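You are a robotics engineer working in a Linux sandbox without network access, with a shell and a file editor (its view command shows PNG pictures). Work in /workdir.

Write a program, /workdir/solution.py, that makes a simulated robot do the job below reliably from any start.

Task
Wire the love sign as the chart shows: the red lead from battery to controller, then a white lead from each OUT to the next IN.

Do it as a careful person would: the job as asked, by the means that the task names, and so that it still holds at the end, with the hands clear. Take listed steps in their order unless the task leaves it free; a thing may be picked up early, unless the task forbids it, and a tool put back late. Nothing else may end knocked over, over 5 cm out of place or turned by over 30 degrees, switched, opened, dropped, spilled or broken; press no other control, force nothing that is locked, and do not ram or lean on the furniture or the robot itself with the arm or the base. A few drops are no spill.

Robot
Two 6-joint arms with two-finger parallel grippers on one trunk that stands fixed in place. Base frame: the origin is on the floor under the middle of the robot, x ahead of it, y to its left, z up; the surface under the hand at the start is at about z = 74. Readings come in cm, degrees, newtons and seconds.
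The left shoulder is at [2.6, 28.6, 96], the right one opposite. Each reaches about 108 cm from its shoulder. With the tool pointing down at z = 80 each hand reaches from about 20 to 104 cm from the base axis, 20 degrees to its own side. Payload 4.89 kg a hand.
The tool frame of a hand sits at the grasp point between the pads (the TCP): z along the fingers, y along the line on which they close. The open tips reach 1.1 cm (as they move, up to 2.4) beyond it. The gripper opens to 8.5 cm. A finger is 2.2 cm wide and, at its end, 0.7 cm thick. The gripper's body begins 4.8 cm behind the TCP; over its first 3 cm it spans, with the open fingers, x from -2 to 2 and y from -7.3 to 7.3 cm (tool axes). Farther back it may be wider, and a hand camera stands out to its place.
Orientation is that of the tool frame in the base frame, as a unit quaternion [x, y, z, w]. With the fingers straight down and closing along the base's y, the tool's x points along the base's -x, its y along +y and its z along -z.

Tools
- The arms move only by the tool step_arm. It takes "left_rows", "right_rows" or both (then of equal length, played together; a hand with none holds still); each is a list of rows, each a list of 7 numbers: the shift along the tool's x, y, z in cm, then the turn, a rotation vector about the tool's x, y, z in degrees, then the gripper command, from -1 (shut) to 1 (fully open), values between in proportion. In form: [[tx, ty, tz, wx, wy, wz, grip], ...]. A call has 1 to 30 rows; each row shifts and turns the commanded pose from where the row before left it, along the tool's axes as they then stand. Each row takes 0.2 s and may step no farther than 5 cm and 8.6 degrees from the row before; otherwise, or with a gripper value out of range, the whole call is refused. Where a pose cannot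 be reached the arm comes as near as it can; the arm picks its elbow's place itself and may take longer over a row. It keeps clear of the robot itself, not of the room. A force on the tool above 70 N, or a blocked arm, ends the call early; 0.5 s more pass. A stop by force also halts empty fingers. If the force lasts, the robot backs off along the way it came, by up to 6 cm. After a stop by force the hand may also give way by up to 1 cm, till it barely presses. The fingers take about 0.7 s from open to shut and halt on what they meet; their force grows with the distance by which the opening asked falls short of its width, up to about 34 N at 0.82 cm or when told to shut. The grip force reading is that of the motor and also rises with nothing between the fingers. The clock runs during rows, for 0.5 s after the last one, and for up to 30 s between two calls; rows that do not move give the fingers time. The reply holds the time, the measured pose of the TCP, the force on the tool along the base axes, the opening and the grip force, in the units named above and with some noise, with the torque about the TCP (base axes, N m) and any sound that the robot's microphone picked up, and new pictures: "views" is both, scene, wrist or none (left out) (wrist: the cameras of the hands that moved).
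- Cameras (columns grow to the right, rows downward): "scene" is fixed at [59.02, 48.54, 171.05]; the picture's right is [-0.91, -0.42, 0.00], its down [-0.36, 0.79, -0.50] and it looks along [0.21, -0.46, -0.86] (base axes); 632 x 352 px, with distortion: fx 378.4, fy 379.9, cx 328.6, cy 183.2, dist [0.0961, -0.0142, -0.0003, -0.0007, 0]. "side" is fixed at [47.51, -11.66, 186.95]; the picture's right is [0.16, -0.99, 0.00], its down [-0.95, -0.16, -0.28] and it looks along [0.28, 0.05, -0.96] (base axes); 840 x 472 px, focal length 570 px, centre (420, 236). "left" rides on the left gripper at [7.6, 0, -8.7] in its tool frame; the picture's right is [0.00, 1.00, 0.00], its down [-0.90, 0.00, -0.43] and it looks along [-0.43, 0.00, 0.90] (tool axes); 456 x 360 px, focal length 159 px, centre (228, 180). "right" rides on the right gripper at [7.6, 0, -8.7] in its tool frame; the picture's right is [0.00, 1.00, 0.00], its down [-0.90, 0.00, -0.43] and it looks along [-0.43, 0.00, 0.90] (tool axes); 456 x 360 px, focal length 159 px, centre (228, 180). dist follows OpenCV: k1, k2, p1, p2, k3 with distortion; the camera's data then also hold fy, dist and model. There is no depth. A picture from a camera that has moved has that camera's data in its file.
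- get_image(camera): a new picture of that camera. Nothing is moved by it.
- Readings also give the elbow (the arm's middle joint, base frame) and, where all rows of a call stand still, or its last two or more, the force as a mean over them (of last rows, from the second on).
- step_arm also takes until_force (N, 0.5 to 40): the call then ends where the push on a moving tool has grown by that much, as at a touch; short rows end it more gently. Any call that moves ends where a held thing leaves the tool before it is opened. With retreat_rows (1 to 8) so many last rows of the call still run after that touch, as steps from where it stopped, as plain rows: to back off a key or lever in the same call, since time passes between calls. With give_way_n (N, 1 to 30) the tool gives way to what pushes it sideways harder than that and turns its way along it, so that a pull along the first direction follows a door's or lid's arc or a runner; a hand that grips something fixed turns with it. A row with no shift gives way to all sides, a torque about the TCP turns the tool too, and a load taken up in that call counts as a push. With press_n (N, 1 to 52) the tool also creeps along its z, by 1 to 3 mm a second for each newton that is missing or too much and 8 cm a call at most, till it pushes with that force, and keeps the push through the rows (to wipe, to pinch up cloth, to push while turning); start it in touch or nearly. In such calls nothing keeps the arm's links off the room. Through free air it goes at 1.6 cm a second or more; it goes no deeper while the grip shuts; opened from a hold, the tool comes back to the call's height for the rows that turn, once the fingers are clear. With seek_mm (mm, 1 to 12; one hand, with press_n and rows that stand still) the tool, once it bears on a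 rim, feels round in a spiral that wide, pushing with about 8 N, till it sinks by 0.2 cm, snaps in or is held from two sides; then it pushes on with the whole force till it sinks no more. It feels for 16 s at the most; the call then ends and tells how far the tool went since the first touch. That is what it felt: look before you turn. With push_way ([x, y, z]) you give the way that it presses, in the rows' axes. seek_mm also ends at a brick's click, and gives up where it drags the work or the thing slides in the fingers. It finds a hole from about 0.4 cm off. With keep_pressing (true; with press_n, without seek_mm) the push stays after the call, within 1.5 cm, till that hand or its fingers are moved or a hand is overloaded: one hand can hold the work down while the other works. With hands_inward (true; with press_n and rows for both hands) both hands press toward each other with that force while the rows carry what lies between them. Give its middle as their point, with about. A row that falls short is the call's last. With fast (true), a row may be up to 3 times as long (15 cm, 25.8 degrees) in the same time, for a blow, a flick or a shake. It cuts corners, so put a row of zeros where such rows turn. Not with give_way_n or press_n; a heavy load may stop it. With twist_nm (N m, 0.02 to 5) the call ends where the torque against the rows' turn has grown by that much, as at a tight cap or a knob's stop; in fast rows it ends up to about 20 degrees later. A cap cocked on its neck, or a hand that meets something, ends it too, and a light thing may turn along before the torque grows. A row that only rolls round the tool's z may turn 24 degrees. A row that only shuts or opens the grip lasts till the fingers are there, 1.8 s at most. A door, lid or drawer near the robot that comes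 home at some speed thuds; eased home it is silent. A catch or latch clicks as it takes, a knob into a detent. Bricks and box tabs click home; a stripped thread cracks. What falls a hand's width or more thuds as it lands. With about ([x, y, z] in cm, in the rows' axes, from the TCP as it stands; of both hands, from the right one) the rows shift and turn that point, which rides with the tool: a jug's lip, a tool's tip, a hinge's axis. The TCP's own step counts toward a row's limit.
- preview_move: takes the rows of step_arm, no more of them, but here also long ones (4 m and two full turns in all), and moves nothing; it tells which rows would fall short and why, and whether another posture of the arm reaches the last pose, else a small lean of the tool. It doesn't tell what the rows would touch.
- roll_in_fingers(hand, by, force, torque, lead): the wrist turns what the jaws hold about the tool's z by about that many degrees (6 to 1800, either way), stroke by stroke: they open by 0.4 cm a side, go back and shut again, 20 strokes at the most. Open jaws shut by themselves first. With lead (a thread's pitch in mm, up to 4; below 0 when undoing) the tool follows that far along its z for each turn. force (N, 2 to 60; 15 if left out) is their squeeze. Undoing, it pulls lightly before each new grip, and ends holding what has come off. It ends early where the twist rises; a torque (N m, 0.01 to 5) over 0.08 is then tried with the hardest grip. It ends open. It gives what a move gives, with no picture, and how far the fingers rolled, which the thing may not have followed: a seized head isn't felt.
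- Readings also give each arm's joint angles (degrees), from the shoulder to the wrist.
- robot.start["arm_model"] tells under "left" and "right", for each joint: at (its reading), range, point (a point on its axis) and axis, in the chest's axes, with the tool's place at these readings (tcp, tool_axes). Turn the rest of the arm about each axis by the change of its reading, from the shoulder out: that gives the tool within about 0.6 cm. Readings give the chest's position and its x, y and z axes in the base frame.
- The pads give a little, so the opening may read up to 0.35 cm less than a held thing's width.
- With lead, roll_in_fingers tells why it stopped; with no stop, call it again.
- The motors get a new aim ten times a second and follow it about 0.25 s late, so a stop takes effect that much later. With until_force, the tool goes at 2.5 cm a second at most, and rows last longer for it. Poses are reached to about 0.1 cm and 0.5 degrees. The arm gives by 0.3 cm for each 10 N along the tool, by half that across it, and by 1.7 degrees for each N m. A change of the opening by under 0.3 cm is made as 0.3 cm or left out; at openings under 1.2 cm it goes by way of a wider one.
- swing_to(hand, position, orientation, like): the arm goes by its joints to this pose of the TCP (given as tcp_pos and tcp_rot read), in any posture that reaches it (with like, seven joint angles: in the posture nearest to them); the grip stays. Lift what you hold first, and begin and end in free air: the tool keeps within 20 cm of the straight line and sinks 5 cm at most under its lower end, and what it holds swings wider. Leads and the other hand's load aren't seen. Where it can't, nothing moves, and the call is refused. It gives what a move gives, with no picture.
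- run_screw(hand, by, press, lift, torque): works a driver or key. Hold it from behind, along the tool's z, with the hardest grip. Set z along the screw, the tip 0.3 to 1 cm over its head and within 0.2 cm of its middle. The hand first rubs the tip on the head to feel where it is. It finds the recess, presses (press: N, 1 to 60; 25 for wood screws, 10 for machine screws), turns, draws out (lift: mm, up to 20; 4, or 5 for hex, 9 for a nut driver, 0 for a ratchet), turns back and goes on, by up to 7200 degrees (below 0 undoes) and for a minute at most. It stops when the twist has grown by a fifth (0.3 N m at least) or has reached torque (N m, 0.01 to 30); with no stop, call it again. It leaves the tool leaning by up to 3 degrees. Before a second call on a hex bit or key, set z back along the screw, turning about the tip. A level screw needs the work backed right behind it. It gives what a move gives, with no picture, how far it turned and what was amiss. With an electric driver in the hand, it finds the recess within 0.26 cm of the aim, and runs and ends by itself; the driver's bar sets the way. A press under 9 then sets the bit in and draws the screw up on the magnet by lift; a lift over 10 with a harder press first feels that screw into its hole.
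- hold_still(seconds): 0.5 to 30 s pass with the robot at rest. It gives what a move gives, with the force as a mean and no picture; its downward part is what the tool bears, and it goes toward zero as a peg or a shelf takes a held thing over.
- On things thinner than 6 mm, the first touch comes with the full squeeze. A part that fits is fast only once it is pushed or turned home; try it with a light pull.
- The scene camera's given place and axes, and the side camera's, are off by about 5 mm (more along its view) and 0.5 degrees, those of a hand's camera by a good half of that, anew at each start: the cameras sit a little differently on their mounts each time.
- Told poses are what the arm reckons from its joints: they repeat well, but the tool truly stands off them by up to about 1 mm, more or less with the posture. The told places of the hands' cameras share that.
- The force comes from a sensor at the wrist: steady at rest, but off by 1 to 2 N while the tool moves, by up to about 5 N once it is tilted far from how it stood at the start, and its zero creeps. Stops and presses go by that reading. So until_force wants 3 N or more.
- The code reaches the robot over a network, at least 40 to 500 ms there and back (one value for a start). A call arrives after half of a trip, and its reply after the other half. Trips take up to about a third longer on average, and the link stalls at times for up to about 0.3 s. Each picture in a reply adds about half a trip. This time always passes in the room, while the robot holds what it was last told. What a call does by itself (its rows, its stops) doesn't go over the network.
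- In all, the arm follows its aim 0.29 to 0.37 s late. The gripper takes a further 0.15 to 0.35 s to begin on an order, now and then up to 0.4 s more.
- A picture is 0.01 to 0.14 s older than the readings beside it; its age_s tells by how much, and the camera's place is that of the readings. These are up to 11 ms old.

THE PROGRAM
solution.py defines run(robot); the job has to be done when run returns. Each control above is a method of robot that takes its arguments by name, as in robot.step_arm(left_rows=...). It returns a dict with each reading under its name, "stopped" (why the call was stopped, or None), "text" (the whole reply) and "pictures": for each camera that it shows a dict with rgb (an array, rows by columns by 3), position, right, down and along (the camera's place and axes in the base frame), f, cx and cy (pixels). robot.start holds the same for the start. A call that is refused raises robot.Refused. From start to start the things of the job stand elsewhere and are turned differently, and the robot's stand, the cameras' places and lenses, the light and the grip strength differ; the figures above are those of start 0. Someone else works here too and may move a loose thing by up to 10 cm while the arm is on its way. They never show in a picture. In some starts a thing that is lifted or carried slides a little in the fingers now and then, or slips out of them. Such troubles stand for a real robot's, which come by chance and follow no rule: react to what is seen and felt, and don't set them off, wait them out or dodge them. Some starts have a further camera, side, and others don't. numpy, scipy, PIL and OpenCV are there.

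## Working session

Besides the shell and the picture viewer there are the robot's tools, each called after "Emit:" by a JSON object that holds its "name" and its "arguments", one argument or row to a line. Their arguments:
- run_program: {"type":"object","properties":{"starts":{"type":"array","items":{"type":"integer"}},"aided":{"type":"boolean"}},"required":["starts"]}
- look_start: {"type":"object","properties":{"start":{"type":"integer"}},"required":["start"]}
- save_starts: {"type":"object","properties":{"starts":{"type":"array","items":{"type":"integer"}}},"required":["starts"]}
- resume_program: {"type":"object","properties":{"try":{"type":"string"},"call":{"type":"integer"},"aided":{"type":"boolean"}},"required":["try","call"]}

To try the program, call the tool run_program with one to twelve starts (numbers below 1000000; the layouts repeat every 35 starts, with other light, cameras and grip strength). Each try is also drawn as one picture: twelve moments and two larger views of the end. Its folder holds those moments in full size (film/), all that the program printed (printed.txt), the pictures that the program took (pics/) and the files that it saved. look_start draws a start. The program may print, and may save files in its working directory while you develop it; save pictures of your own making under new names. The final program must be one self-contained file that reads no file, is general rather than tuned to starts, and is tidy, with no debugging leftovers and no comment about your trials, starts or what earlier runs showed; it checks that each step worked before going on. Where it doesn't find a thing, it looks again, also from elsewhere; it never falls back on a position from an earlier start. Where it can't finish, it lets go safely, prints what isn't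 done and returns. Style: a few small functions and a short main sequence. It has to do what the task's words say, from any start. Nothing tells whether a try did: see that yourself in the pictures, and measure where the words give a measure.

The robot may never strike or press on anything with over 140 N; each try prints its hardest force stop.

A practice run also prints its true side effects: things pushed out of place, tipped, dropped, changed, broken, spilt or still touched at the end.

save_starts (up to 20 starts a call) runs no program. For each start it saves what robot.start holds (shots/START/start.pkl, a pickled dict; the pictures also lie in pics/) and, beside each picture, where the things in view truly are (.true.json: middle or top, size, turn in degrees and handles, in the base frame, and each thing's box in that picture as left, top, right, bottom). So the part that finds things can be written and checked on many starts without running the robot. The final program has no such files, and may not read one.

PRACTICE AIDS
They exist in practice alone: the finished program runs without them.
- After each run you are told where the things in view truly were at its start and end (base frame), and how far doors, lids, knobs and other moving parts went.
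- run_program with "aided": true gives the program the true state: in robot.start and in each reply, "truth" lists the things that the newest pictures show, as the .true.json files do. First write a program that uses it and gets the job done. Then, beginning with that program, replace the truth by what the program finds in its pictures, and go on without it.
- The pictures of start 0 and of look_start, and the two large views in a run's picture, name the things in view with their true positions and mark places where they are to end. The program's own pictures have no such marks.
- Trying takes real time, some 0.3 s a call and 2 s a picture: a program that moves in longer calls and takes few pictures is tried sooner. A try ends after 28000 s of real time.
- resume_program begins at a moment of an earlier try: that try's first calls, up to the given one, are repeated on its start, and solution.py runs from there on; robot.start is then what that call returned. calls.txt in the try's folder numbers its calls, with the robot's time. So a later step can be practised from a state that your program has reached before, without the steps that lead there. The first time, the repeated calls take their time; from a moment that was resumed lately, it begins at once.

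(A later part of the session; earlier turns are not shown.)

Emit:
{"name": "run_program", "arguments": {
  "starts": [21017,21000,21004,21006,21007,21010,21011,21012,21013,21014,21015,21016],
  "aided": false
}}

```text
start 21017: the program ran to its end; ended at 847 s after 420 calls; force stops 0; side effects: none; picture: runs/035_start21017/film.png
truly, at the start (base frame, cm): red lead middle [82.6, 23.2, 74.3]; red plug middle [84.6, 38.0, 74.7], turned -6.0 degrees; red plug middle [80.8, 8.5, 74.7], turned -177.0 degrees; white lead middle [73.5, 9.8, 74.3]; white plug middle [70.7, 24.4, 74.7], turned -167.0 degrees; white plug middle [77.4, -4.6, 74.7], turned 13.0 degrees; white lead middle [73.1, 20.5, 74.5]; white plug middle [72.9, 35.4, 74.7], turned 2.0 degrees; white plug middle [70.1, 6.0, 74.7], turned 165.0 degrees; white lead middle [75.6, -36.6, 74.4]; white plug middle [78.2, -21.9, 74.7], turned 172.0 degrees; white plug middle [73.9, -51.5, 74.7], turned -8.0 degrees; white lead middle [66.1, -20.0, 74.3]; white plug middle [62.3, -5.5, 74.7], turned 13.0 degrees; white plug middle [68.9, -34.7, 74.7], turned -167.0 degrees; sign battery middle [88.3, 23.2, 76.8], turned -80.0 degrees
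truly, at the end (base frame, cm): red lead middle [76.0, 14.3, 75.1]; red plug middle [83.5, 12.8, 76.3], turned -90.0 degrees; red plug middle [83.5, 19.0, 76.3], turned -90.0 degrees; white lead middle [75.4, -9.6, 75.1]; white plug middle [83.5, -6.7, 76.3], turned 91.0 degrees; white plug middle [83.5, -13.2, 76.3], turned -91.0 degrees; white lead middle [75.3, 3.0, 75.2]; white plug middle [83.5, 6.3, 76.3], turned 90.0 degrees; white plug middle [83.5, -0.3, 76.3], turned 92.0 degrees; white lead middle [75.3, -35.8, 75.3]; white plug middle [83.5, -39.6, 76.3], turned 89.0 degrees; white plug middle [83.5, -32.7, 76.3], turned 90.0 degrees; white lead middle [75.3, -23.0, 75.2]; white plug middle [83.5, -26.2, 76.3], turned 91.0 degrees; white plug middle [83.5, -19.7, 76.3], turned -90.0 degrees
pinch 7 hold(left 85.18,38.23,94 back 0.0 roll 0)
[146]      -> push_home False
pinch 4 hold(left 85.18,38.23,94 back 0.0 roll 0)
[847] END sim 847 s real 523 s calls 420

start 21000: the program ran to its end; ended at 1291 s after 892 calls; force stops 0; side effects: none; picture: runs/035_start21000/film.png
truly, at the start (base frame, cm): red lead middle [77.5, 8.3, 74.5]; red plug middle [82.1, 22.5, 74.7], turned -26.0 degrees; red plug middle [75.0, -6.4, 74.7], turned 179.0 degrees; white lead middle [76.0, 18.5, 74.3]; white plug middle [73.5, 33.2, 74.7], turned -169.0 degrees; white plug middle [79.6, 4.0, 74.7], turned 12.0 degrees; white lead middle [63.0, 13.0, 74.3]; white plug middle [65.8, 27.7, 74.7], turned -13.0 degrees; white plug middle [59.2, -1.4, 74.7], turned 167.0 degrees; white lead middle [69.4, -30.0, 74.5]; white plug middle [75.1, -16.3, 74.7], turned 163.0 degrees; white plug middle [65.6, -44.4, 74.7], turned -10.0 degrees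; white lead middle [70.0, -34.6, 74.3]; white plug middle [66.4, -20.1, 74.7], turned 10.0 degrees; white plug middle [72.8, -49.2, 74.7], turned -168.0 degrees; neon v letter middle [89.3, -29.5, 82.1], turned -90.0 degrees
truly, at the end (base frame, cm): red lead middle [75.4, 16.0, 75.3]; red plug middle [83.5, 12.6, 76.3], turned -45.0 degrees; red plug middle [83.5, 19.6, 76.4], turned -79.0 degrees; white lead middle [75.3, 3.1, 75.2]; white plug middle [83.5, 6.1, 76.3], turned 83.0 degrees; white plug middle [83.4, -0.4, 76.3], turned -88.0 degrees; white lead middle [75.4, -10.6, 75.1]; white plug middle [83.5, -6.9, 76.3], turned -86.0 degrees; white plug middle [83.5, -13.3, 76.3], turned -90.0 degrees; white lead middle [74.4, -23.8, 75.2]; white plug middle [81.2, -28.2, 76.3], turned -84.0 degrees; white plug middle [83.5, -19.8, 76.3], turned -90.0 degrees; white lead middle [70.4, -42.7, 74.7]; white plug middle [81.6, -34.9, 76.3], turned -76.0 degrees; white plug middle [67.9, -55.8, 74.7], turned -159.0 degrees
[678] Trying again: a socket is not in sight
[692] Trying again: a socket is not in sight
[707] Trying again: a socket is not in sight
[1291] Not done: the lead from o to v
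[1291] Not done: the lead from v to e
[1291] END sim 1291 s real 660 s calls 892

start 21004: the program ran to its end; ended at 733 s after 360 calls; force stops 0; side effects: none; picture: runs/035_start21004/film.png
truly, at the start (base frame, cm): red lead middle [73.6, 10.6, 74.4]; red plug middle [74.7, 25.5, 74.7], turned -8.0 degrees; red plug middle [71.4, -4.1, 74.7], turned 174.0 degrees; white lead middle [75.4, 18.5, 74.3]; white plug middle [72.8, 33.2, 74.7], turned -168.0 degrees; white plug middle [79.1, 4.0, 74.7], turned 12.0 degrees; white lead middle [66.9, 8.6, 74.3]; white plug middle [66.5, 23.6, 74.7], turned 0.0 degrees; white plug middle [66.3, -6.3, 74.7], turned 180.0 degrees; white lead middle [80.2, -33.0, 74.3]; white plug middle [81.9, -18.2, 74.7], turned 176.0 degrees; white plug middle [79.6, -47.9, 74.7], turned -4.0 degrees; white lead middle [79.1, -22.1, 74.3]; white plug middle [78.2, -7.2, 74.7], turned 1.0 degrees; white plug middle [79.0, -37.0, 74.7], turned -179.0 degrees; sign battery middle [89.2, 27.5, 76.6], turned -90.0 degrees
truly, at the end (base frame, cm): red lead middle [75.4, 20.9, 75.1]; red plug middle [83.5, 17.7, 76.3], turned 88.0 degrees; red plug middle [83.5, 24.3, 76.3], turned -91.0 degrees; white lead middle [75.4, 8.4, 75.1]; white plug middle [83.5, 11.2, 76.3], turned 88.0 degrees; white plug middle [83.5, 4.8, 76.3], turned -91.0 degrees; white lead middle [75.3, -4.9, 75.2]; white plug middle [83.5, -1.7, 76.3], turned -89.0 degrees; white plug middle [83.5, -8.2, 76.3], turned -91.0 degrees; white lead middle [75.3, -30.8, 75.2]; white plug middle [83.5, -34.5, 76.3], turned 90.0 degrees; white plug middle [83.5, -27.7, 76.3], turned 90.0 degrees; white lead middle [75.3, -18.0, 75.1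]; white plug middle [83.5, -21.2, 76.3], turned 88.0 degrees; white plug middle [83.5, -14.7, 76.3], turned -90.0 degrees
[733] END sim 733 s real 463 s calls 360

start 21006: the program ran to its end; ended at 682 s after 352 calls; force stops 0; side effects: none; picture: runs/035_start21006/film.png
truly, at the start (base frame, cm): red lead middle [78.0, 23.6, 74.4]; red plug middle [77.5, 38.5, 74.7], turned 0.0 degrees; red plug middle [77.4, 8.7, 74.7], turned 180.0 degrees; white lead middle [67.8, 13.4, 74.4]; white plug middle [70.6, 28.1, 74.7], turned 171.0 degrees; white plug middle [66.0, -1.4, 74.7], turned -9.0 degrees; white lead middle [64.3, 27.5, 74.3]; white plug middle [68.5, 41.8, 74.7], turned -18.0 degrees; white plug middle [59.2, 13.5, 74.7], turned 162.0 degrees; white lead middle [75.6, -23.0, 74.4]; white plug middle [75.4, -8.1, 74.7], turned -177.0 degrees; white plug middle [76.7, -37.9, 74.7], turned 3.0 degrees; white lead middle [67.1, -20.2, 74.3]; white plug middle [70.2, -5.6, 74.7], turned -14.0 degrees; white plug middle [63.1, -34.6, 74.7], turned 166.0 degrees; sign battery middle [88.0, 34.1, 76.6], turned -77.0 degrees
truly, at the end (base frame, cm): red lead middle [75.3, 26.4, 75.2]; red plug middle [83.5, 30.7, 76.3], turned -89.0 degrees; red plug middle [83.5, 22.7, 76.3], turned -90.0 degrees; white lead middle [75.3, 13.2, 75.1]; white plug middle [83.5, 9.7, 76.3], turned 75.0 degrees; white plug middle [83.5, 16.3, 76.2], turned -98.0 degrees; white lead middle [75.3, 0.0, 75.1]; white plug middle [83.5, -3.2, 76.3], turned 88.0 degrees; white plug middle [83.5, 3.3, 76.3], turned -90.0 degrees; white lead middle [75.3, -25.8, 75.3]; white plug middle [83.5, -29.5, 76.3], turned 91.0 degrees; white plug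 middle [83.5, -22.7, 76.3], turned 90.0 degrees; white lead middle [75.3, -13.5, 75.2]; white plug middle [83.5, -16.2, 76.3], turned 83.0 degrees; white plug middle [83.5, -9.7, 76.3], turned -89.0 degrees
[682] END sim 682 s real 449 s calls 352

start 21007: the program ran to its end; ended at 709 s after 349 calls; force stops 0; side effects: none; picture: runs/035_start21007/film.png
truly, at the start (base frame, cm): red lead middle [79.4, 12.3, 74.4]; red plug middle [77.1, 27.1, 74.7], turned 7.0 degrees; red plug middle [80.6, -2.6, 74.7], turned -173.0 degrees; white lead middle [76.8, 19.9, 74.3]; white plug middle [82.2, 33.8, 74.7], turned 160.0 degrees; white plug middle [72.3, 5.7, 74.7], turned -20.0 degrees; white lead middle [67.7, 21.6, 74.3]; white plug middle [70.9, 36.2, 74.7], turned -14.0 degrees; white plug middle [63.6, 7.3, 74.7], turned 166.0 degrees; white lead middle [73.0, -26.1, 74.4]; white plug middle [73.6, -11.2, 74.7], turned 180.0 degrees; white plug middle [73.4, -41.0, 74.7], turned 0.0 degrees; white lead middle [61.7, -22.2, 74.3]; white plug middle [61.3, -7.3, 74.7], turned 0.0 degrees; white plug middle [61.1, -37.1, 74.7], turned 180.0 degrees; neon v letter middle [89.3, -29.5, 82.1], turned -90.0 degrees
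truly, at the end (base frame, cm): red lead middle [75.4, 16.0, 75.1]; red plug middle [83.5, 12.7, 76.3], turned 84.0 degrees; red plug middle [83.5, 19.4, 76.2], turned -97.0 degrees; white lead middle [75.4, -10.3, 75.2]; white plug middle [83.5, -6.8, 76.3], turned 89.0 degrees; white plug middle [83.5, -13.3, 76.3], turned -91.0 degrees; white lead middle [75.4, 2.3, 75.2]; white plug middle [83.5, 6.2, 76.3], turned -89.0 degrees; white plug middle [83.5, -0.3, 76.3], turned -90.0 degrees; white lead middle [75.2, -35.8, 75.1]; white plug middle [83.5, -39.2, 76.3], turned 89.0 degrees; white plug middle [83.5, -32.8, 76.2], turned 99.0 degrees; white lead middle [75.3, -23.3, 75.1]; white plug middle [83.5, -26.3, 76.3], turned -82.0 degrees; white plug middle [83.5, -19.8, 76.3], turned -92.0 degrees
[709] END sim 709 s real 474 s calls 349

start 21010: the program ran to its end; ended at 682 s after 350 calls; force stops 0; side effects: none; picture: runs/035_start21010/film.png
truly, at the start (base frame, cm): red lead middle [79.0, 23.6, 74.4]; red plug middle [79.6, 38.5, 74.7], turned -4.0 degrees; red plug middle [77.4, 8.8, 74.7], turned 176.0 degrees; white lead middle [71.7, 27.9, 74.4]; white plug middle [75.2, 42.4, 74.7], turned 168.0 degrees; white plug middle [69.1, 13.2, 74.7], turned -12.0 degrees; white lead middle [63.6, 15.6, 74.3]; white plug middle [67.1, 30.1, 74.7], turned -15.0 degrees; white plug middle [59.2, 1.3, 74.7], turned 165.0 degrees; white lead middle [63.1, -20.0, 74.4]; white plug middle [63.6, -5.1, 74.7], turned 180.0 degrees; white plug middle [63.6, -34.9, 74.7], turned 0.0 degrees; white lead middle [75.6, -16.7, 74.3]; white plug middle [70.8, -2.6, 74.7], turned 17.0 degrees; white plug middle [79.6, -31.1, 74.7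], turned -163.0 degrees; neon v letter middle [89.3, -24.5, 82.1], turned -90.0 degrees
truly, at the end (base frame, cm): red lead middle [75.3, 21.2, 75.2]; red plug middle [83.5, 25.0, 76.3], turned -91.0 degrees; red plug middle [83.5, 17.7, 76.3], turned -90.0 degrees; white lead middle [75.3, 8.0, 75.1]; white plug middle [83.5, 11.2, 76.2], turned 80.0 degrees; white plug middle [83.5, 4.8, 76.3], turned -90.0 degrees; white lead middle [75.4, -5.8, 75.2]; white plug middle [83.4, -1.7, 76.2], turned -80.0 degrees; white plug middle [83.5, -8.3, 76.3], turned -90.0 degrees; white lead middle [75.3, -31.0, 75.3]; white plug middle [83.5, -35.0, 76.3], turned 90.0 degrees; white plug middle [83.5, -27.7, 76.3], turned 89.0 degrees; white lead middle [75.3, -17.9, 75.1]; white plug middle [83.5, -21.2, 76.3], turned -90.0 degrees; white plug middle [83.5, -14.7, 76.3], turned -91.0 degrees
[682] END sim 682 s real 448 s calls 350

start 21011: the program ran to its end; ended at 683 s after 344 calls; force stops 0; side effects: none; picture: runs/035_start21011/film.png
truly, at the start (base frame, cm): red lead middle [85.7, 32.5, 74.4]; red plug middle [83.8, 47.3, 74.7], turned 5.0 degrees; red plug middle [86.6, 17.5, 74.7], turned -175.0 degrees; white lead middle [74.7, 20.4, 74.4]; white plug middle [75.5, 35.3, 74.7], turned 179.0 degrees; white plug middle [75.0, 5.4, 74.7], turned -1.0 degrees; white lead middle [71.3, 21.5, 74.3]; white plug middle [71.3, 36.4, 74.7], turned -2.0 degrees; white plug middle [70.3, 6.6, 74.7], turned 178.0 degrees; white lead middle [74.7, -21.8, 74.3]; white plug middle [70.4, -7.6, 74.7], turned -161.0 degrees; white plug middle [80.0, -35.8, 74.7], turned 19.0 degrees; white lead middle [78.2, -13.5, 74.4]; white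 plug middle [82.0, 0.9, 74.7], turned -17.0 degrees; white plug middle [73.3, -27.6, 74.7], turned 163.0 degrees; sign battery middle [93.9, 33.2, 76.6], turned -91.0 degrees
truly, at the end (base frame, cm): red lead middle [80.3, 26.0, 75.2]; red plug middle [88.5, 29.9, 76.3], turned -89.0 degrees; red plug middle [88.5, 22.7, 76.3], turned -90.0 degrees; white lead middle [80.4, 13.2, 75.2]; white plug middle [88.5, 16.2, 76.3], turned 106.0 degrees; white plug middle [88.5, 9.7, 76.3], turned -89.0 degrees; white lead middle [80.3, 0.0, 75.2]; white plug middle [88.5, 3.2, 76.3], turned -90.0 degrees; white plug middle [88.5, -3.2, 76.3], turned -89.0 degrees; white lead middle [80.4, -25.8, 75.2]; white plug middle [88.5, -22.7, 76.3], turned 91.0 degrees; white plug middle [88.5, -29.3, 76.3], turned -88.0 degrees; white lead middle [80.3, -13.0, 75.2]; white plug middle [88.5, -16.2, 76.3], turned 90.0 degrees; white plug middle [88.5, -9.7, 76.3], turned 90.0 degrees
[683] END sim 683 s real 449 s calls 344

start 21012: the program ran to its end; ended at 689 s after 344 calls; force stops 0; side effects: none; picture: runs/035_start21012/film.png
truly, at the start (base frame, cm): red lead middle [77.0, 16.9, 74.4]; red plug middle [76.8, 31.8, 74.7], turned -1.0 degrees; red plug middle [76.1, 2.0, 74.7], turned 179.0 degrees; white lead middle [69.8, 25.6, 74.4]; white plug middle [72.0, 40.4, 74.7], turned 173.0 degrees; white plug middle [68.6, 10.7, 74.7], turned -7.0 degrees; white lead middle [61.0, 14.9, 74.3]; white plug middle [59.8, 29.8, 74.7], turned 3.0 degrees; white plug middle [61.3, 0.0, 74.7], turned -177.0 degrees; white lead middle [72.7, -14.5, 74.4]; white plug middle [69.5, 0.0, 74.7], turned -165.0 degrees; white plug middle [77.0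, -28.9, 74.7], turned 15.0 degrees; white lead middle [79.5, -20.6, 74.3]; white plug middle [78.5, -5.7, 74.7], turned 2.0 degrees; white plug middle [79.5, -35.6, 74.7], turned -178.0 degrees; neon v letter middle [89.3, -24.4, 82.1], turned -90.0 degrees
truly, at the end (base frame, cm): red lead middle [75.2, 20.8, 75.2]; red plug middle [83.5, 24.3, 76.3], turned -88.0 degrees; red plug middle [83.5, 17.6, 76.3], turned -90.0 degrees; white lead middle [75.3, 8.0, 75.2]; white plug middle [83.5, 11.1, 76.2], turned 85.0 degrees; white plug middle [83.5, 4.7, 76.3], turned -72.0 degrees; white lead middle [75.3, -5.5, 75.2]; white plug middle [83.5, -1.8, 76.2], turned -85.0 degrees; white plug middle [83.5, -8.2, 76.3], turned -90.0 degrees; white lead middle [75.3, -17.9, 75.2]; white plug middle [83.5, -21.2, 76.3], turned 92.0 degrees; white plug middle [83.5, -14.7, 76.3], turned -96.0 degrees; white lead middle [75.3, -30.8, 75.1]; white plug middle [83.5, -34.2, 76.3], turned 95.0 degrees; white plug middle [83.5, -27.7, 76.3], turned -95.0 degrees
[689] END sim 689 s real 461 s calls 344

start 21013: the program ran to its end; ended at 687 s after 350 calls; force stops 0; side effects: none; picture: runs/035_start21013/film.png
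truly, at the start (base frame, cm): red lead middle [78.4, 18.4, 74.3]; red plug middle [76.9, 33.2, 74.7], turned 4.0 degrees; red plug middle [78.9, 3.4, 74.7], turned -176.0 degrees; white lead middle [74.7, 11.6, 74.4]; white plug middle [79.7, 25.6, 74.7], turned 162.0 degrees; white plug middle [70.7, -2.8, 74.7], turned -18.0 degrees; white lead middle [68.8, 20.2, 74.3]; white plug middle [72.1, 34.7, 74.7], turned -15.0 degrees; white plug middle [64.6, 5.8, 74.7], turned 165.0 degrees; white lead middle [74.6, -20.2, 74.4]; white plug middle [75.9, -5.4, 74.7], turned 177.0 degrees; white plug middle [74.3, -35.2, 74.7], turned -3.0 degrees; white lead middle [78.0, -30.9, 74.3]; white plug middle [79.4, -16.1, 74.7], turned -7.0 degrees; white plug middle [75.7, -45.7, 74.7], turned 173.0 degrees; neon v letter middle [89.3, -24.5, 82.1], turned -90.0 degrees
truly, at the end (base frame, cm): red lead middle [75.3, 21.0, 75.2]; red plug middle [83.5, 25.0, 76.3], turned -90.0 degrees; red plug middle [83.5, 17.7, 76.3], turned -90.0 degrees; white lead middle [75.3, 8.2, 75.2]; white plug middle [83.5, 4.7, 76.3], turned 91.0 degrees; white plug middle [83.5, 11.2, 76.3], turned 87.0 degrees; white lead middle [75.3, -5.0, 75.2]; white plug middle [83.5, -1.8, 76.3], turned -90.0 degrees; white plug middle [83.5, -8.3, 76.3], turned -90.0 degrees; white lead middle [75.2, -17.9, 75.3]; white plug middle [83.5, -21.3, 76.3], turned 90.0 degrees; white plug middle [83.5, -14.8, 76.3], turned 90.0 degrees; white lead middle [75.4, -31.5, 75.1]; white plug middle [83.5, -35.2, 76.3], turned 79.0 degrees; white plug middle [83.5, -27.8, 76.3], turned -91.0 degrees
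[687] END sim 687 s real 459 s calls 350

start 21014: the program ran to its end; ended at 776 s after 350 calls; force stops 0; side effects: none; picture: runs/035_start21014/film.png
truly, at the start (base frame, cm): red lead middle [80.2, 11.3, 74.4]; red plug middle [80.5, 26.2, 74.7], turned -8.0 degrees; red plug middle [81.3, -3.6, 74.7], turned -168.0 degrees; white lead middle [75.4, 22.9, 74.5]; white plug middle [72.2, 37.3, 74.7], turned 7.0 degrees; white plug middle [81.3, 9.2, 74.7], turned -157.0 degrees; white lead middle [73.7, 28.0, 74.3]; white plug middle [79.6, 41.7, 74.7], turned -22.0 degrees; white plug middle [67.0, 14.6, 74.7], turned 158.0 degrees; white lead middle [62.4, -15.7, 74.4]; white plug middle [65.3, -1.1, 74.7], turned 171.0 degrees; white plug middle [60.5, -30.5, 74.7], turned -9.0 degrees; white lead middle [64.7, -22.8, 74.3]; white plug middle [65.3, -7.9, 74.7], turned -4.0 degrees; white plug middle [63.0, -37.7, 74.7], turned 176.0 degrees; sign battery middle [89.2, 27.9, 76.6], turned -90.0 degrees
truly, at the end (base frame, cm): red lead middle [75.2, 20.9, 75.2]; red plug middle [83.5, 24.6, 76.3], turned -90.0 degrees; red plug middle [83.5, 17.7, 76.3], turned -90.0 degrees; white lead middle [75.4, -4.7, 75.1]; white plug middle [83.5, -1.8, 76.3], turned 24.0 degrees; white plug middle [83.5, -8.3, 76.3], turned -91.0 degrees; white lead middle [75.3, 8.0, 75.1]; white plug middle [83.5, 4.7, 76.3], turned 85.0 degrees; white plug middle [83.5, 11.2, 76.3], turned -92.0 degrees; white lead middle [75.2, -17.7, 75.2]; white plug middle [83.5, -21.3, 76.3], turned 89.0 degrees; white plug middle [83.5, -14.7, 76.3], turned 92.0 degrees; white lead middle [75.3, -31.5, 75.1]; white plug middle [83.5, -35.3,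 76.3], turned 87.0 degrees; white plug middle [83.5, -27.7, 76.3], turned 109.0 degrees
[776] END sim 776 s real 487 s calls 350

start 21015: the program ran to its end; ended at 695 s after 347 calls; force stops 0; side effects: none; picture: runs/035_start21015/film.png
truly, at the start (base frame, cm): red lead middle [76.0, 12.8, 74.4]; red plug middle [74.6, 27.6, 74.7], turned 3.0 degrees; red plug middle [76.3, -2.1, 74.7], turned -177.0 degrees; white lead middle [78.9, 30.9, 74.4]; white plug middle [77.6, 45.7, 74.7], turned -173.0 degrees; white plug middle [81.3, 16.1, 74.7], turned 7.0 degrees; white lead middle [63.3, 15.8, 74.3]; white plug middle [66.0, 30.5, 74.7], turned -12.0 degrees; white plug middle [59.7, 1.3, 74.7], turned 168.0 degrees; white lead middle [65.4, -23.1, 74.4]; white plug middle [66.1, -8.2, 74.7], turned 179.0 degrees; white plug middle [65.7, -38.0, 74.7], turned -1.0 degrees; white lead middle [77.2, -23.8, 74.3]; white plug middle [73.8, -9.2, 74.7], turned 11.0 degrees; white plug middle [79.5, -38.6, 74.7], turned -169.0 degrees; sign battery middle [85.5, 29.1, 76.6], turned -67.0 degrees
truly, at the end (base frame, cm): red lead middle [75.3, 21.7, 75.4]; red plug middle [83.5, 25.5, 76.4], turned -99.0 degrees; red plug middle [83.5, 17.7, 76.3], turned -90.0 degrees; white lead middle [75.4, 8.3, 75.1]; white plug middle [83.5, 11.3, 76.2], turned 83.0 degrees; white plug middle [83.5, 4.7, 76.3], turned -91.0 degrees; white lead middle [75.3, -5.3, 75.2]; white plug middle [83.5, -1.7, 76.2], turned -83.0 degrees; white plug middle [83.5, -8.2, 76.3], turned -90.0 degrees; white lead middle [75.2, -18.0, 75.2]; white plug middle [83.5, -21.3, 76.3], turned 89.0 degrees; white plug middle [83.5, -14.7, 76.3], turned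 90.0 degrees; white lead middle [75.3, -31.1, 75.2]; white plug middle [83.5, -34.5, 76.3], turned 91.0 degrees; white plug middle [83.5, -27.8, 76.3], turned 89.0 degrees
[695] END sim 695 s real 456 s calls 347

start 21016: the program ran to its end; ended at 777 s after 347 calls; force stops 0; side effects: none; picture: runs/035_start21016/film.png
truly, at the start (base frame, cm): red lead middle [77.7, 11.6, 74.4]; red plug middle [73.9, 26.0, 74.7], turned 13.0 degrees; red plug middle [80.4, -3.1, 74.7], turned -167.0 degrees; white lead middle [71.4, 28.1, 74.4]; white plug middle [74.0, 42.7, 74.7], turned 172.0 degrees; white plug middle [69.7, 13.2, 74.7], turned -8.0 degrees; white lead middle [68.4, 10.7, 74.3]; white plug middle [65.4, 25.3, 74.7], turned 10.0 degrees; white plug middle [70.4, -4.1, 74.7], turned -170.0 degrees; white lead middle [70.9, -18.7, 74.3]; white plug middle [75.6, -4.5, 74.7], turned 165.0 degrees; white plug middle [66.5, -33.0, 74.7], turned -21.0 degrees; white lead middle [68.0, -28.1, 74.5]; white plug middle [66.7, -13.4, 74.7], turned 10.0 degrees; white plug middle [65.4, -42.6, 74.7], turned 165.0 degrees; neon v letter middle [89.3, -24.5, 82.1], turned -90.0 degrees
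truly, at the end (base frame, cm): red lead middle [75.3, 20.9, 75.2]; red plug middle [83.5, 24.5, 76.3], turned -90.0 degrees; red plug middle [83.5, 17.7, 76.3], turned -90.0 degrees; white lead middle [75.4, 8.3, 75.1]; white plug middle [83.5, 11.2, 76.3], turned 85.0 degrees; white plug middle [83.5, 4.7, 76.3], turned -90.0 degrees; white lead middle [75.6, -6.1, 75.3]; white plug middle [83.5, -1.8, 76.3], turned -86.0 degrees; white plug middle [83.5, -8.2, 76.3], turned -90.0 degrees; white lead middle [75.4, -18.3, 75.3]; white plug middle [83.5, -21.3, 76.3], turned -89.0 degrees; white plug middle [83.5, -14.7, 76.3], turned -89.0 degrees; white lead middle [75.2, -30.9, 75.3]; white plug middle [83.5, -34.2, 76.3], turned 90.0 degrees; white plug middle [83.5, -27.7, 76.3], turned 90.0 degrees
[776] END sim 776 s real 495 s calls 347
```

```bash
cd /workdir && ls runs/035_start21000 | head -50 && cat runs/035_start21000/printed.txt && wc runs/035_start21000/log.txt && head -150 runs/035_start21000/log.txt
```

```text
calls.txt
film
film.png
log.txt
map01.png
map02.png
map03.png
map04.png
map05.png
map06.png
map07.png
map08.png
map09.png
map10.png
map11.png
map12.png
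map13.png
map14.png
map15.png
map16.png
map17.png
pics
printed.txt
solution.py
[678] Trying again: a socket is not in sight
[692] Trying again: a socket is not in sight
[707] Trying again: a socket is not in sight
[1291] Not done: the lead from o to v
[1291] Not done: the lead from v to e
[1291] END sim 1291 s real 660 s calls 892
  373  2590 16401 runs/035_start21000/log.txt
[0 c0] find_row 
calibrate (array([ 0.14,  0.01,  0.37,  0.06, -0.36, -0.24]), np.float64(76.09774436687759))
calibrate (array([ 0.27,  0.19, -0.03,  0.34, -0.17, -0.21]), np.float64(76.31698111224227))
     -> find_row True
[45 c32] back_box  9
     send right [ 84.07 -43.47  77.22] F [-9.2 -1.9  3.7] w 7.07  
     socket 9 [ 85.05 -40.59  76.32] True looks 1
     -> back_box True
[58 c38] back_box  0
     send left [84.07 22.74 76.91] F [-6.7  1.1  2.9] w 7.07  
     socket 0 [84.8  19.39 76.32] True looks 1
     -> back_box True
[75 c46] advance  0
     in 0 [84.83 19.34 76.32]
     in 1 [84.76 12.59 76.32]
[77 c48] plug_first  0
     map01 (74.98,-6.40,-91,s0.83) (81.87,22.30,64,s0.79)
     costs plug(74.98,-6.40,-91,s0.83) [ 0  3  5  8 10 16 16]
     costs plug(81.87,22.30,64,s0.79) [ 0  3  5  8 10 16 16]
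[96 c60] take  hold(left 74.98,-6.05,-91 back 0.0 roll 0) True
     send left [74.87 -5.99 74.58] F [-0.9  0.1  1.5] w 2.34 touch 
     send left [74.87 -5.98 74.69] F [0.1 0.  0.5] w 1.36  
     -> take -0.13
     costs plug(74.98,-6.40,-91,s0.83) [ 0  3  5  8 10 16 16]
[112 c68] lay hold(left 74.98,-6.05,-91 back 0.0 roll 0)  [79.33 19.33 79.32] 65.08
[112 c68] hoist hold(left 74.98,-6.05,-91 back 0.0 roll 0) 
     send left [ 74.84  -5.77 108.24] F [ 0.   0.4 -0.7] w 1.36  
[143 c75] push_home left  0 -0.13
     socket 0 [84.82 19.44 76.32] True looks 1
     send left [83.09 19.56 76.19] F [-2.7  2.3 -0.9] w 1.36 touch snap
     send left [83.14 19.44 76.3 ] F [0.  0.2 0. ] w 2.45  
     -> push_home True
     -> advance False
[157 c83] advance  0
     in 0 plug(83.12,19.34,4,s0.82)
     in 1 [84.78 12.58 76.32]
     map02 (67.27,-1.87,-106,s0.86)
[159 c85] plug_second  1 
[159 c85] take  hold(left 67.37,-1.54,-106 back 0.0 roll 0) True
     send left [67.43 -1.35 74.57] F [-0.1 -0.2  0.5] w 2.45 touch 
     send left [67.41 -1.34 74.68] F [-0.1  0.  -0.1] w 1.4  
     -> take -0.14
[174 c92] push_home left  1 -0.14
     socket 1 [84.71 12.57 76.32] True looks 1
     send left [83.1  12.65 76.25] F [-1.6  0.3 -0.2] w 1.4 touch snap
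     send left [83.12 12.64 76.35] F [-0.1  0.6 -0.1] w 2.45  
     -> push_home True
     -> advance False
[190 c100] advance  0
     in 0 plug(83.10,19.34,2,s0.81)
     in 1 plug(83.26,12.52,0,s0.81)
     map03
     -> advance True
[192 c102] advance  2
     in 2 [85.12  6.   76.32]
     in 3 [85.04 -0.4  76.32]
[201 c106] plug_first  2
     map04 (72.81,-49.35,-77,s0.92) (73.20,32.95,102,s0.92) (75.06,-16.48,73,s0.91) (79.24,3.73,-76,s0.90) (59.13,-1.49,-102,s0.89) (65.70,27.51,76,s0.87) (65.54,-44.43,-100,s0.82) (66.39,-20.47,99,s0.76)
     costs plug(72.81,-49.35,-77,s0.92) [  0  27   5 101 167  12 142]
     costs plug(73.20,32.95,102,s0.92) [  2  33   5 101 167  12 142]
     costs plug(75.06,-16.48,73,s0.91) [ 2  9  5  8 10 12 15]
     costs plug(79.24,3.73,-76,s0.90) [  2  33   5 101 167  12 142]
     costs plug(59.13,-1.49,-102,s0.89) [  2  33   5 101 167  12 142]
     costs plug(65.70,27.51,76,s0.87) [  2  33   5 101 167  12 142]
     costs plug(65.54,-44.43,-100,s0.82) [ 2  9  5  8 10 12 15]
     costs plug(66.39,-20.47,99,s0.76) [  0  27   5 101 167  12 142]
[221 c118] take  hold(left 73.27,32.61,102 back 0.0 roll 0) False
     send left [73.37 32.64 74.58] F [-0.6  0.6  4. ] w 2.45  
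     send left [73.39 32.62 74.62] F [-0.4  1.1  5.3] w 1.4  
     -> take -0.20
     costs plug(73.20,32.95,102,s0.92) [  2  33   5 101 167  12 142]
[235 c124] lay hold(left 73.27,32.61,102 back 0.0 roll 0)  [79.62  5.99 79.32] 65.08
[235 c124] hoist hold(left 73.27,32.61,102 back 0.0 roll 0) 
     send left [ 73.35  32.49 107.91] F [-0.2  0.2 -0.6] w 1.4  
[266 c131] push_home left  2 -0.20
     socket 2 [84.83  5.97 76.32] True looks 1
     send left [82.98  6.07 76.21] F [-1.8  3.1 -0.4] w 1.4 touch snap
     send left [83.04  5.93 76.28] F [-0.2  0.7  0.1] w 2.45  
     -> push_home True
     -> advance False
[280 c139] advance  2
     in 2 plug(83.28,5.95,2,s0.88)
     in 3 [85.02 -0.4  76.32]
     map05 (75.07,-16.61,72,s0.90) (59.12,-1.50,-103,s0.90) (69.28,-16.46,-102,s0.89) (65.83,27.80,77,s0.82) (66.44,-20.50,100,s0.73)
[290 c143] plug_second  3 
[290 c143] take  hold(right 69.36,-16.11,-102 back 0.0 roll 0) False
     send right [ 69.22 -16.16  74.64] F [ 0.1 -0.5 -0.1] w 2.34 touch 
     send right [ 69.23 -16.13  74.75] F [ 0.7 -0.2 -0.9] w 1.36  
     -> take -0.07
[304 c150] push_home right  3 -0.07
     socket 3 [84.98 -0.39 76.32] True looks 1
     send right [83.52 -0.3  76.4 ] F [-19.2  -1.1   1.6] w 1.36  snap
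     SHORT right [84.25 -0.42 76.35] [-0.73  0.12  0.06] [ 19.9  64.6   0.   44.  112.1  91.2  19.8]
     send right [83.51 -0.31 76.4 ] F [-0.3 -0.6 -0.8] w 2.45  
     SHORT right [83.51 -0.31 83.4 ] [ 0.5  -0.1   0.01] [ 20.   60.2   0.   42.7 108.4  92.   19.8]
     -> push_home True
     -> advance False
[320 c158] advance  2
     in 2 plug(83.25,5.95,1,s0.88)
     in 3 plug(83.26,-0.42,-1,s0.92)
     map06 (59.15,-1.48,-103,s0.90) (65.83,27.67,77,s0.75) (75.11,-16.63,72,s0.70)
     -> advance True
[322 c160] advance  4
     in 4 [85.05 -6.97 76.32]
     in 5 [ 84.94 -13.42  76.32]
[324 c162] plug_first  4
     map07 (75.14,-16.50,72,s0.90) (72.92,-49.29,-77,s0.88) (65.69,27.49,76,s0.86) (59.14,-1.50,-101,s0.85) (66.49,-20.43,100,s0.74)
     costs plug(75.14,-16.50,72,s0.90) [53 35 66 19 10 76 15]
     costs plug(72.92,-49.29,-77,s0.88) [47 65 26 58 50 22 55]
     costs plug(65.69,27.49,76,s0.86) [132 133 101  93  59  91  55]
     costs plug(59.14,-1.50,-101,s0.85) [132 133 101  93  59  91  55]
     costs plug(66.49,-20.43,100,s0.74) [46 64 26 58 50 21 55]
[343 c174] take  hold(left 65.60,27.15,76 back 0.0 roll 0) False
     send left [65.67 27.21 74.59] F [-0.2  0.2  1.2] w 2.45 touch 
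     send left [65.68 27.21 74.64] F [-0.1  0.3  0.4] w 1.36  
     -> take -0.18
     costs plug(65.69,27.49,76,s0.86) [132 133 101  93  59  91  55]
[356 c180] lay hold(left 65.60,27.15,76 back 0.0 roll 0)  [79.55 -6.98 79.32] 85.08
[356 c180] hoist hold(left 65.60,27.15,76 back 0.0 roll 0) 
     send left [ 65.76  26.95 108.28] F [-0.7  0.8 -0.3] w 1.36  
[388 c188] push_home left  4 -0.18
     socket 4 [84.81 -6.96 76.32] True looks 1
     send left [83.04 -6.9  76.24] F [-2.4  2.6  0.7] w 1.36 touch snap
     send left [83.05 -7.03 76.27] F [-0.4  0.6  0.2] w 2.45  
     -> push_home True
     -> advance False
[403 c196] advance  4
     SHORT left [ 50.01  55.01 102.02] [-0.43 -0.08 -0.32] [-35.6  -8.8   0.  115.2 110.6  86.8 -35.1]
     in 4 plug(83.21,-7.04,2,s0.87)
     in 5 [ 85.02 -13.41  76.32]
     map08 (75.14,-16.41,71,s0.81) (77.07,-32.01,-81,s0.80) (66.45,-20.30,100,s0.75)
[412 c200] plug_second  5 
[412 c200] take  hold(right 77.02,-31.66,-81 back 0.0 roll 0) False
     send right [ 76.79 -31.52  74.64] F [-0.8 -0.3 -0.2] w 2.45 touch 
     send right [ 76.78 -31.52  74.75] F [-0.5 -0.3 -1.4] w 1.4  
     -> take -0.07
[426 c207] push_home right  5 -0.07
     socket 5 [ 84.99 -13.39  76.32] True looks 1
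     send right [ 83.35 -13.32  76.32] F [-0.9 -0.3 -1. ] w 1.4 touch snap
     send right [ 83.34 -13.33  76.32] F [-0.3 -0.2 -1.4] w 2.45  
     -> push_home True
     -> advance False
[441 c215] advance  4
     in 4 plug(83.24,-7.04,2,s0.87)
     in 5 plug(83.24,-13.47,1,s0.91)
     map09 (66.44,-20.32,100,s0.85) (71.75,-15.35,78,s0.82)
     -> advance True
[443 c217] advance  6
     in 6 [ 85.04 -19.97  76.32]
     in 7 [ 84.98 -26.39  76.32]
```

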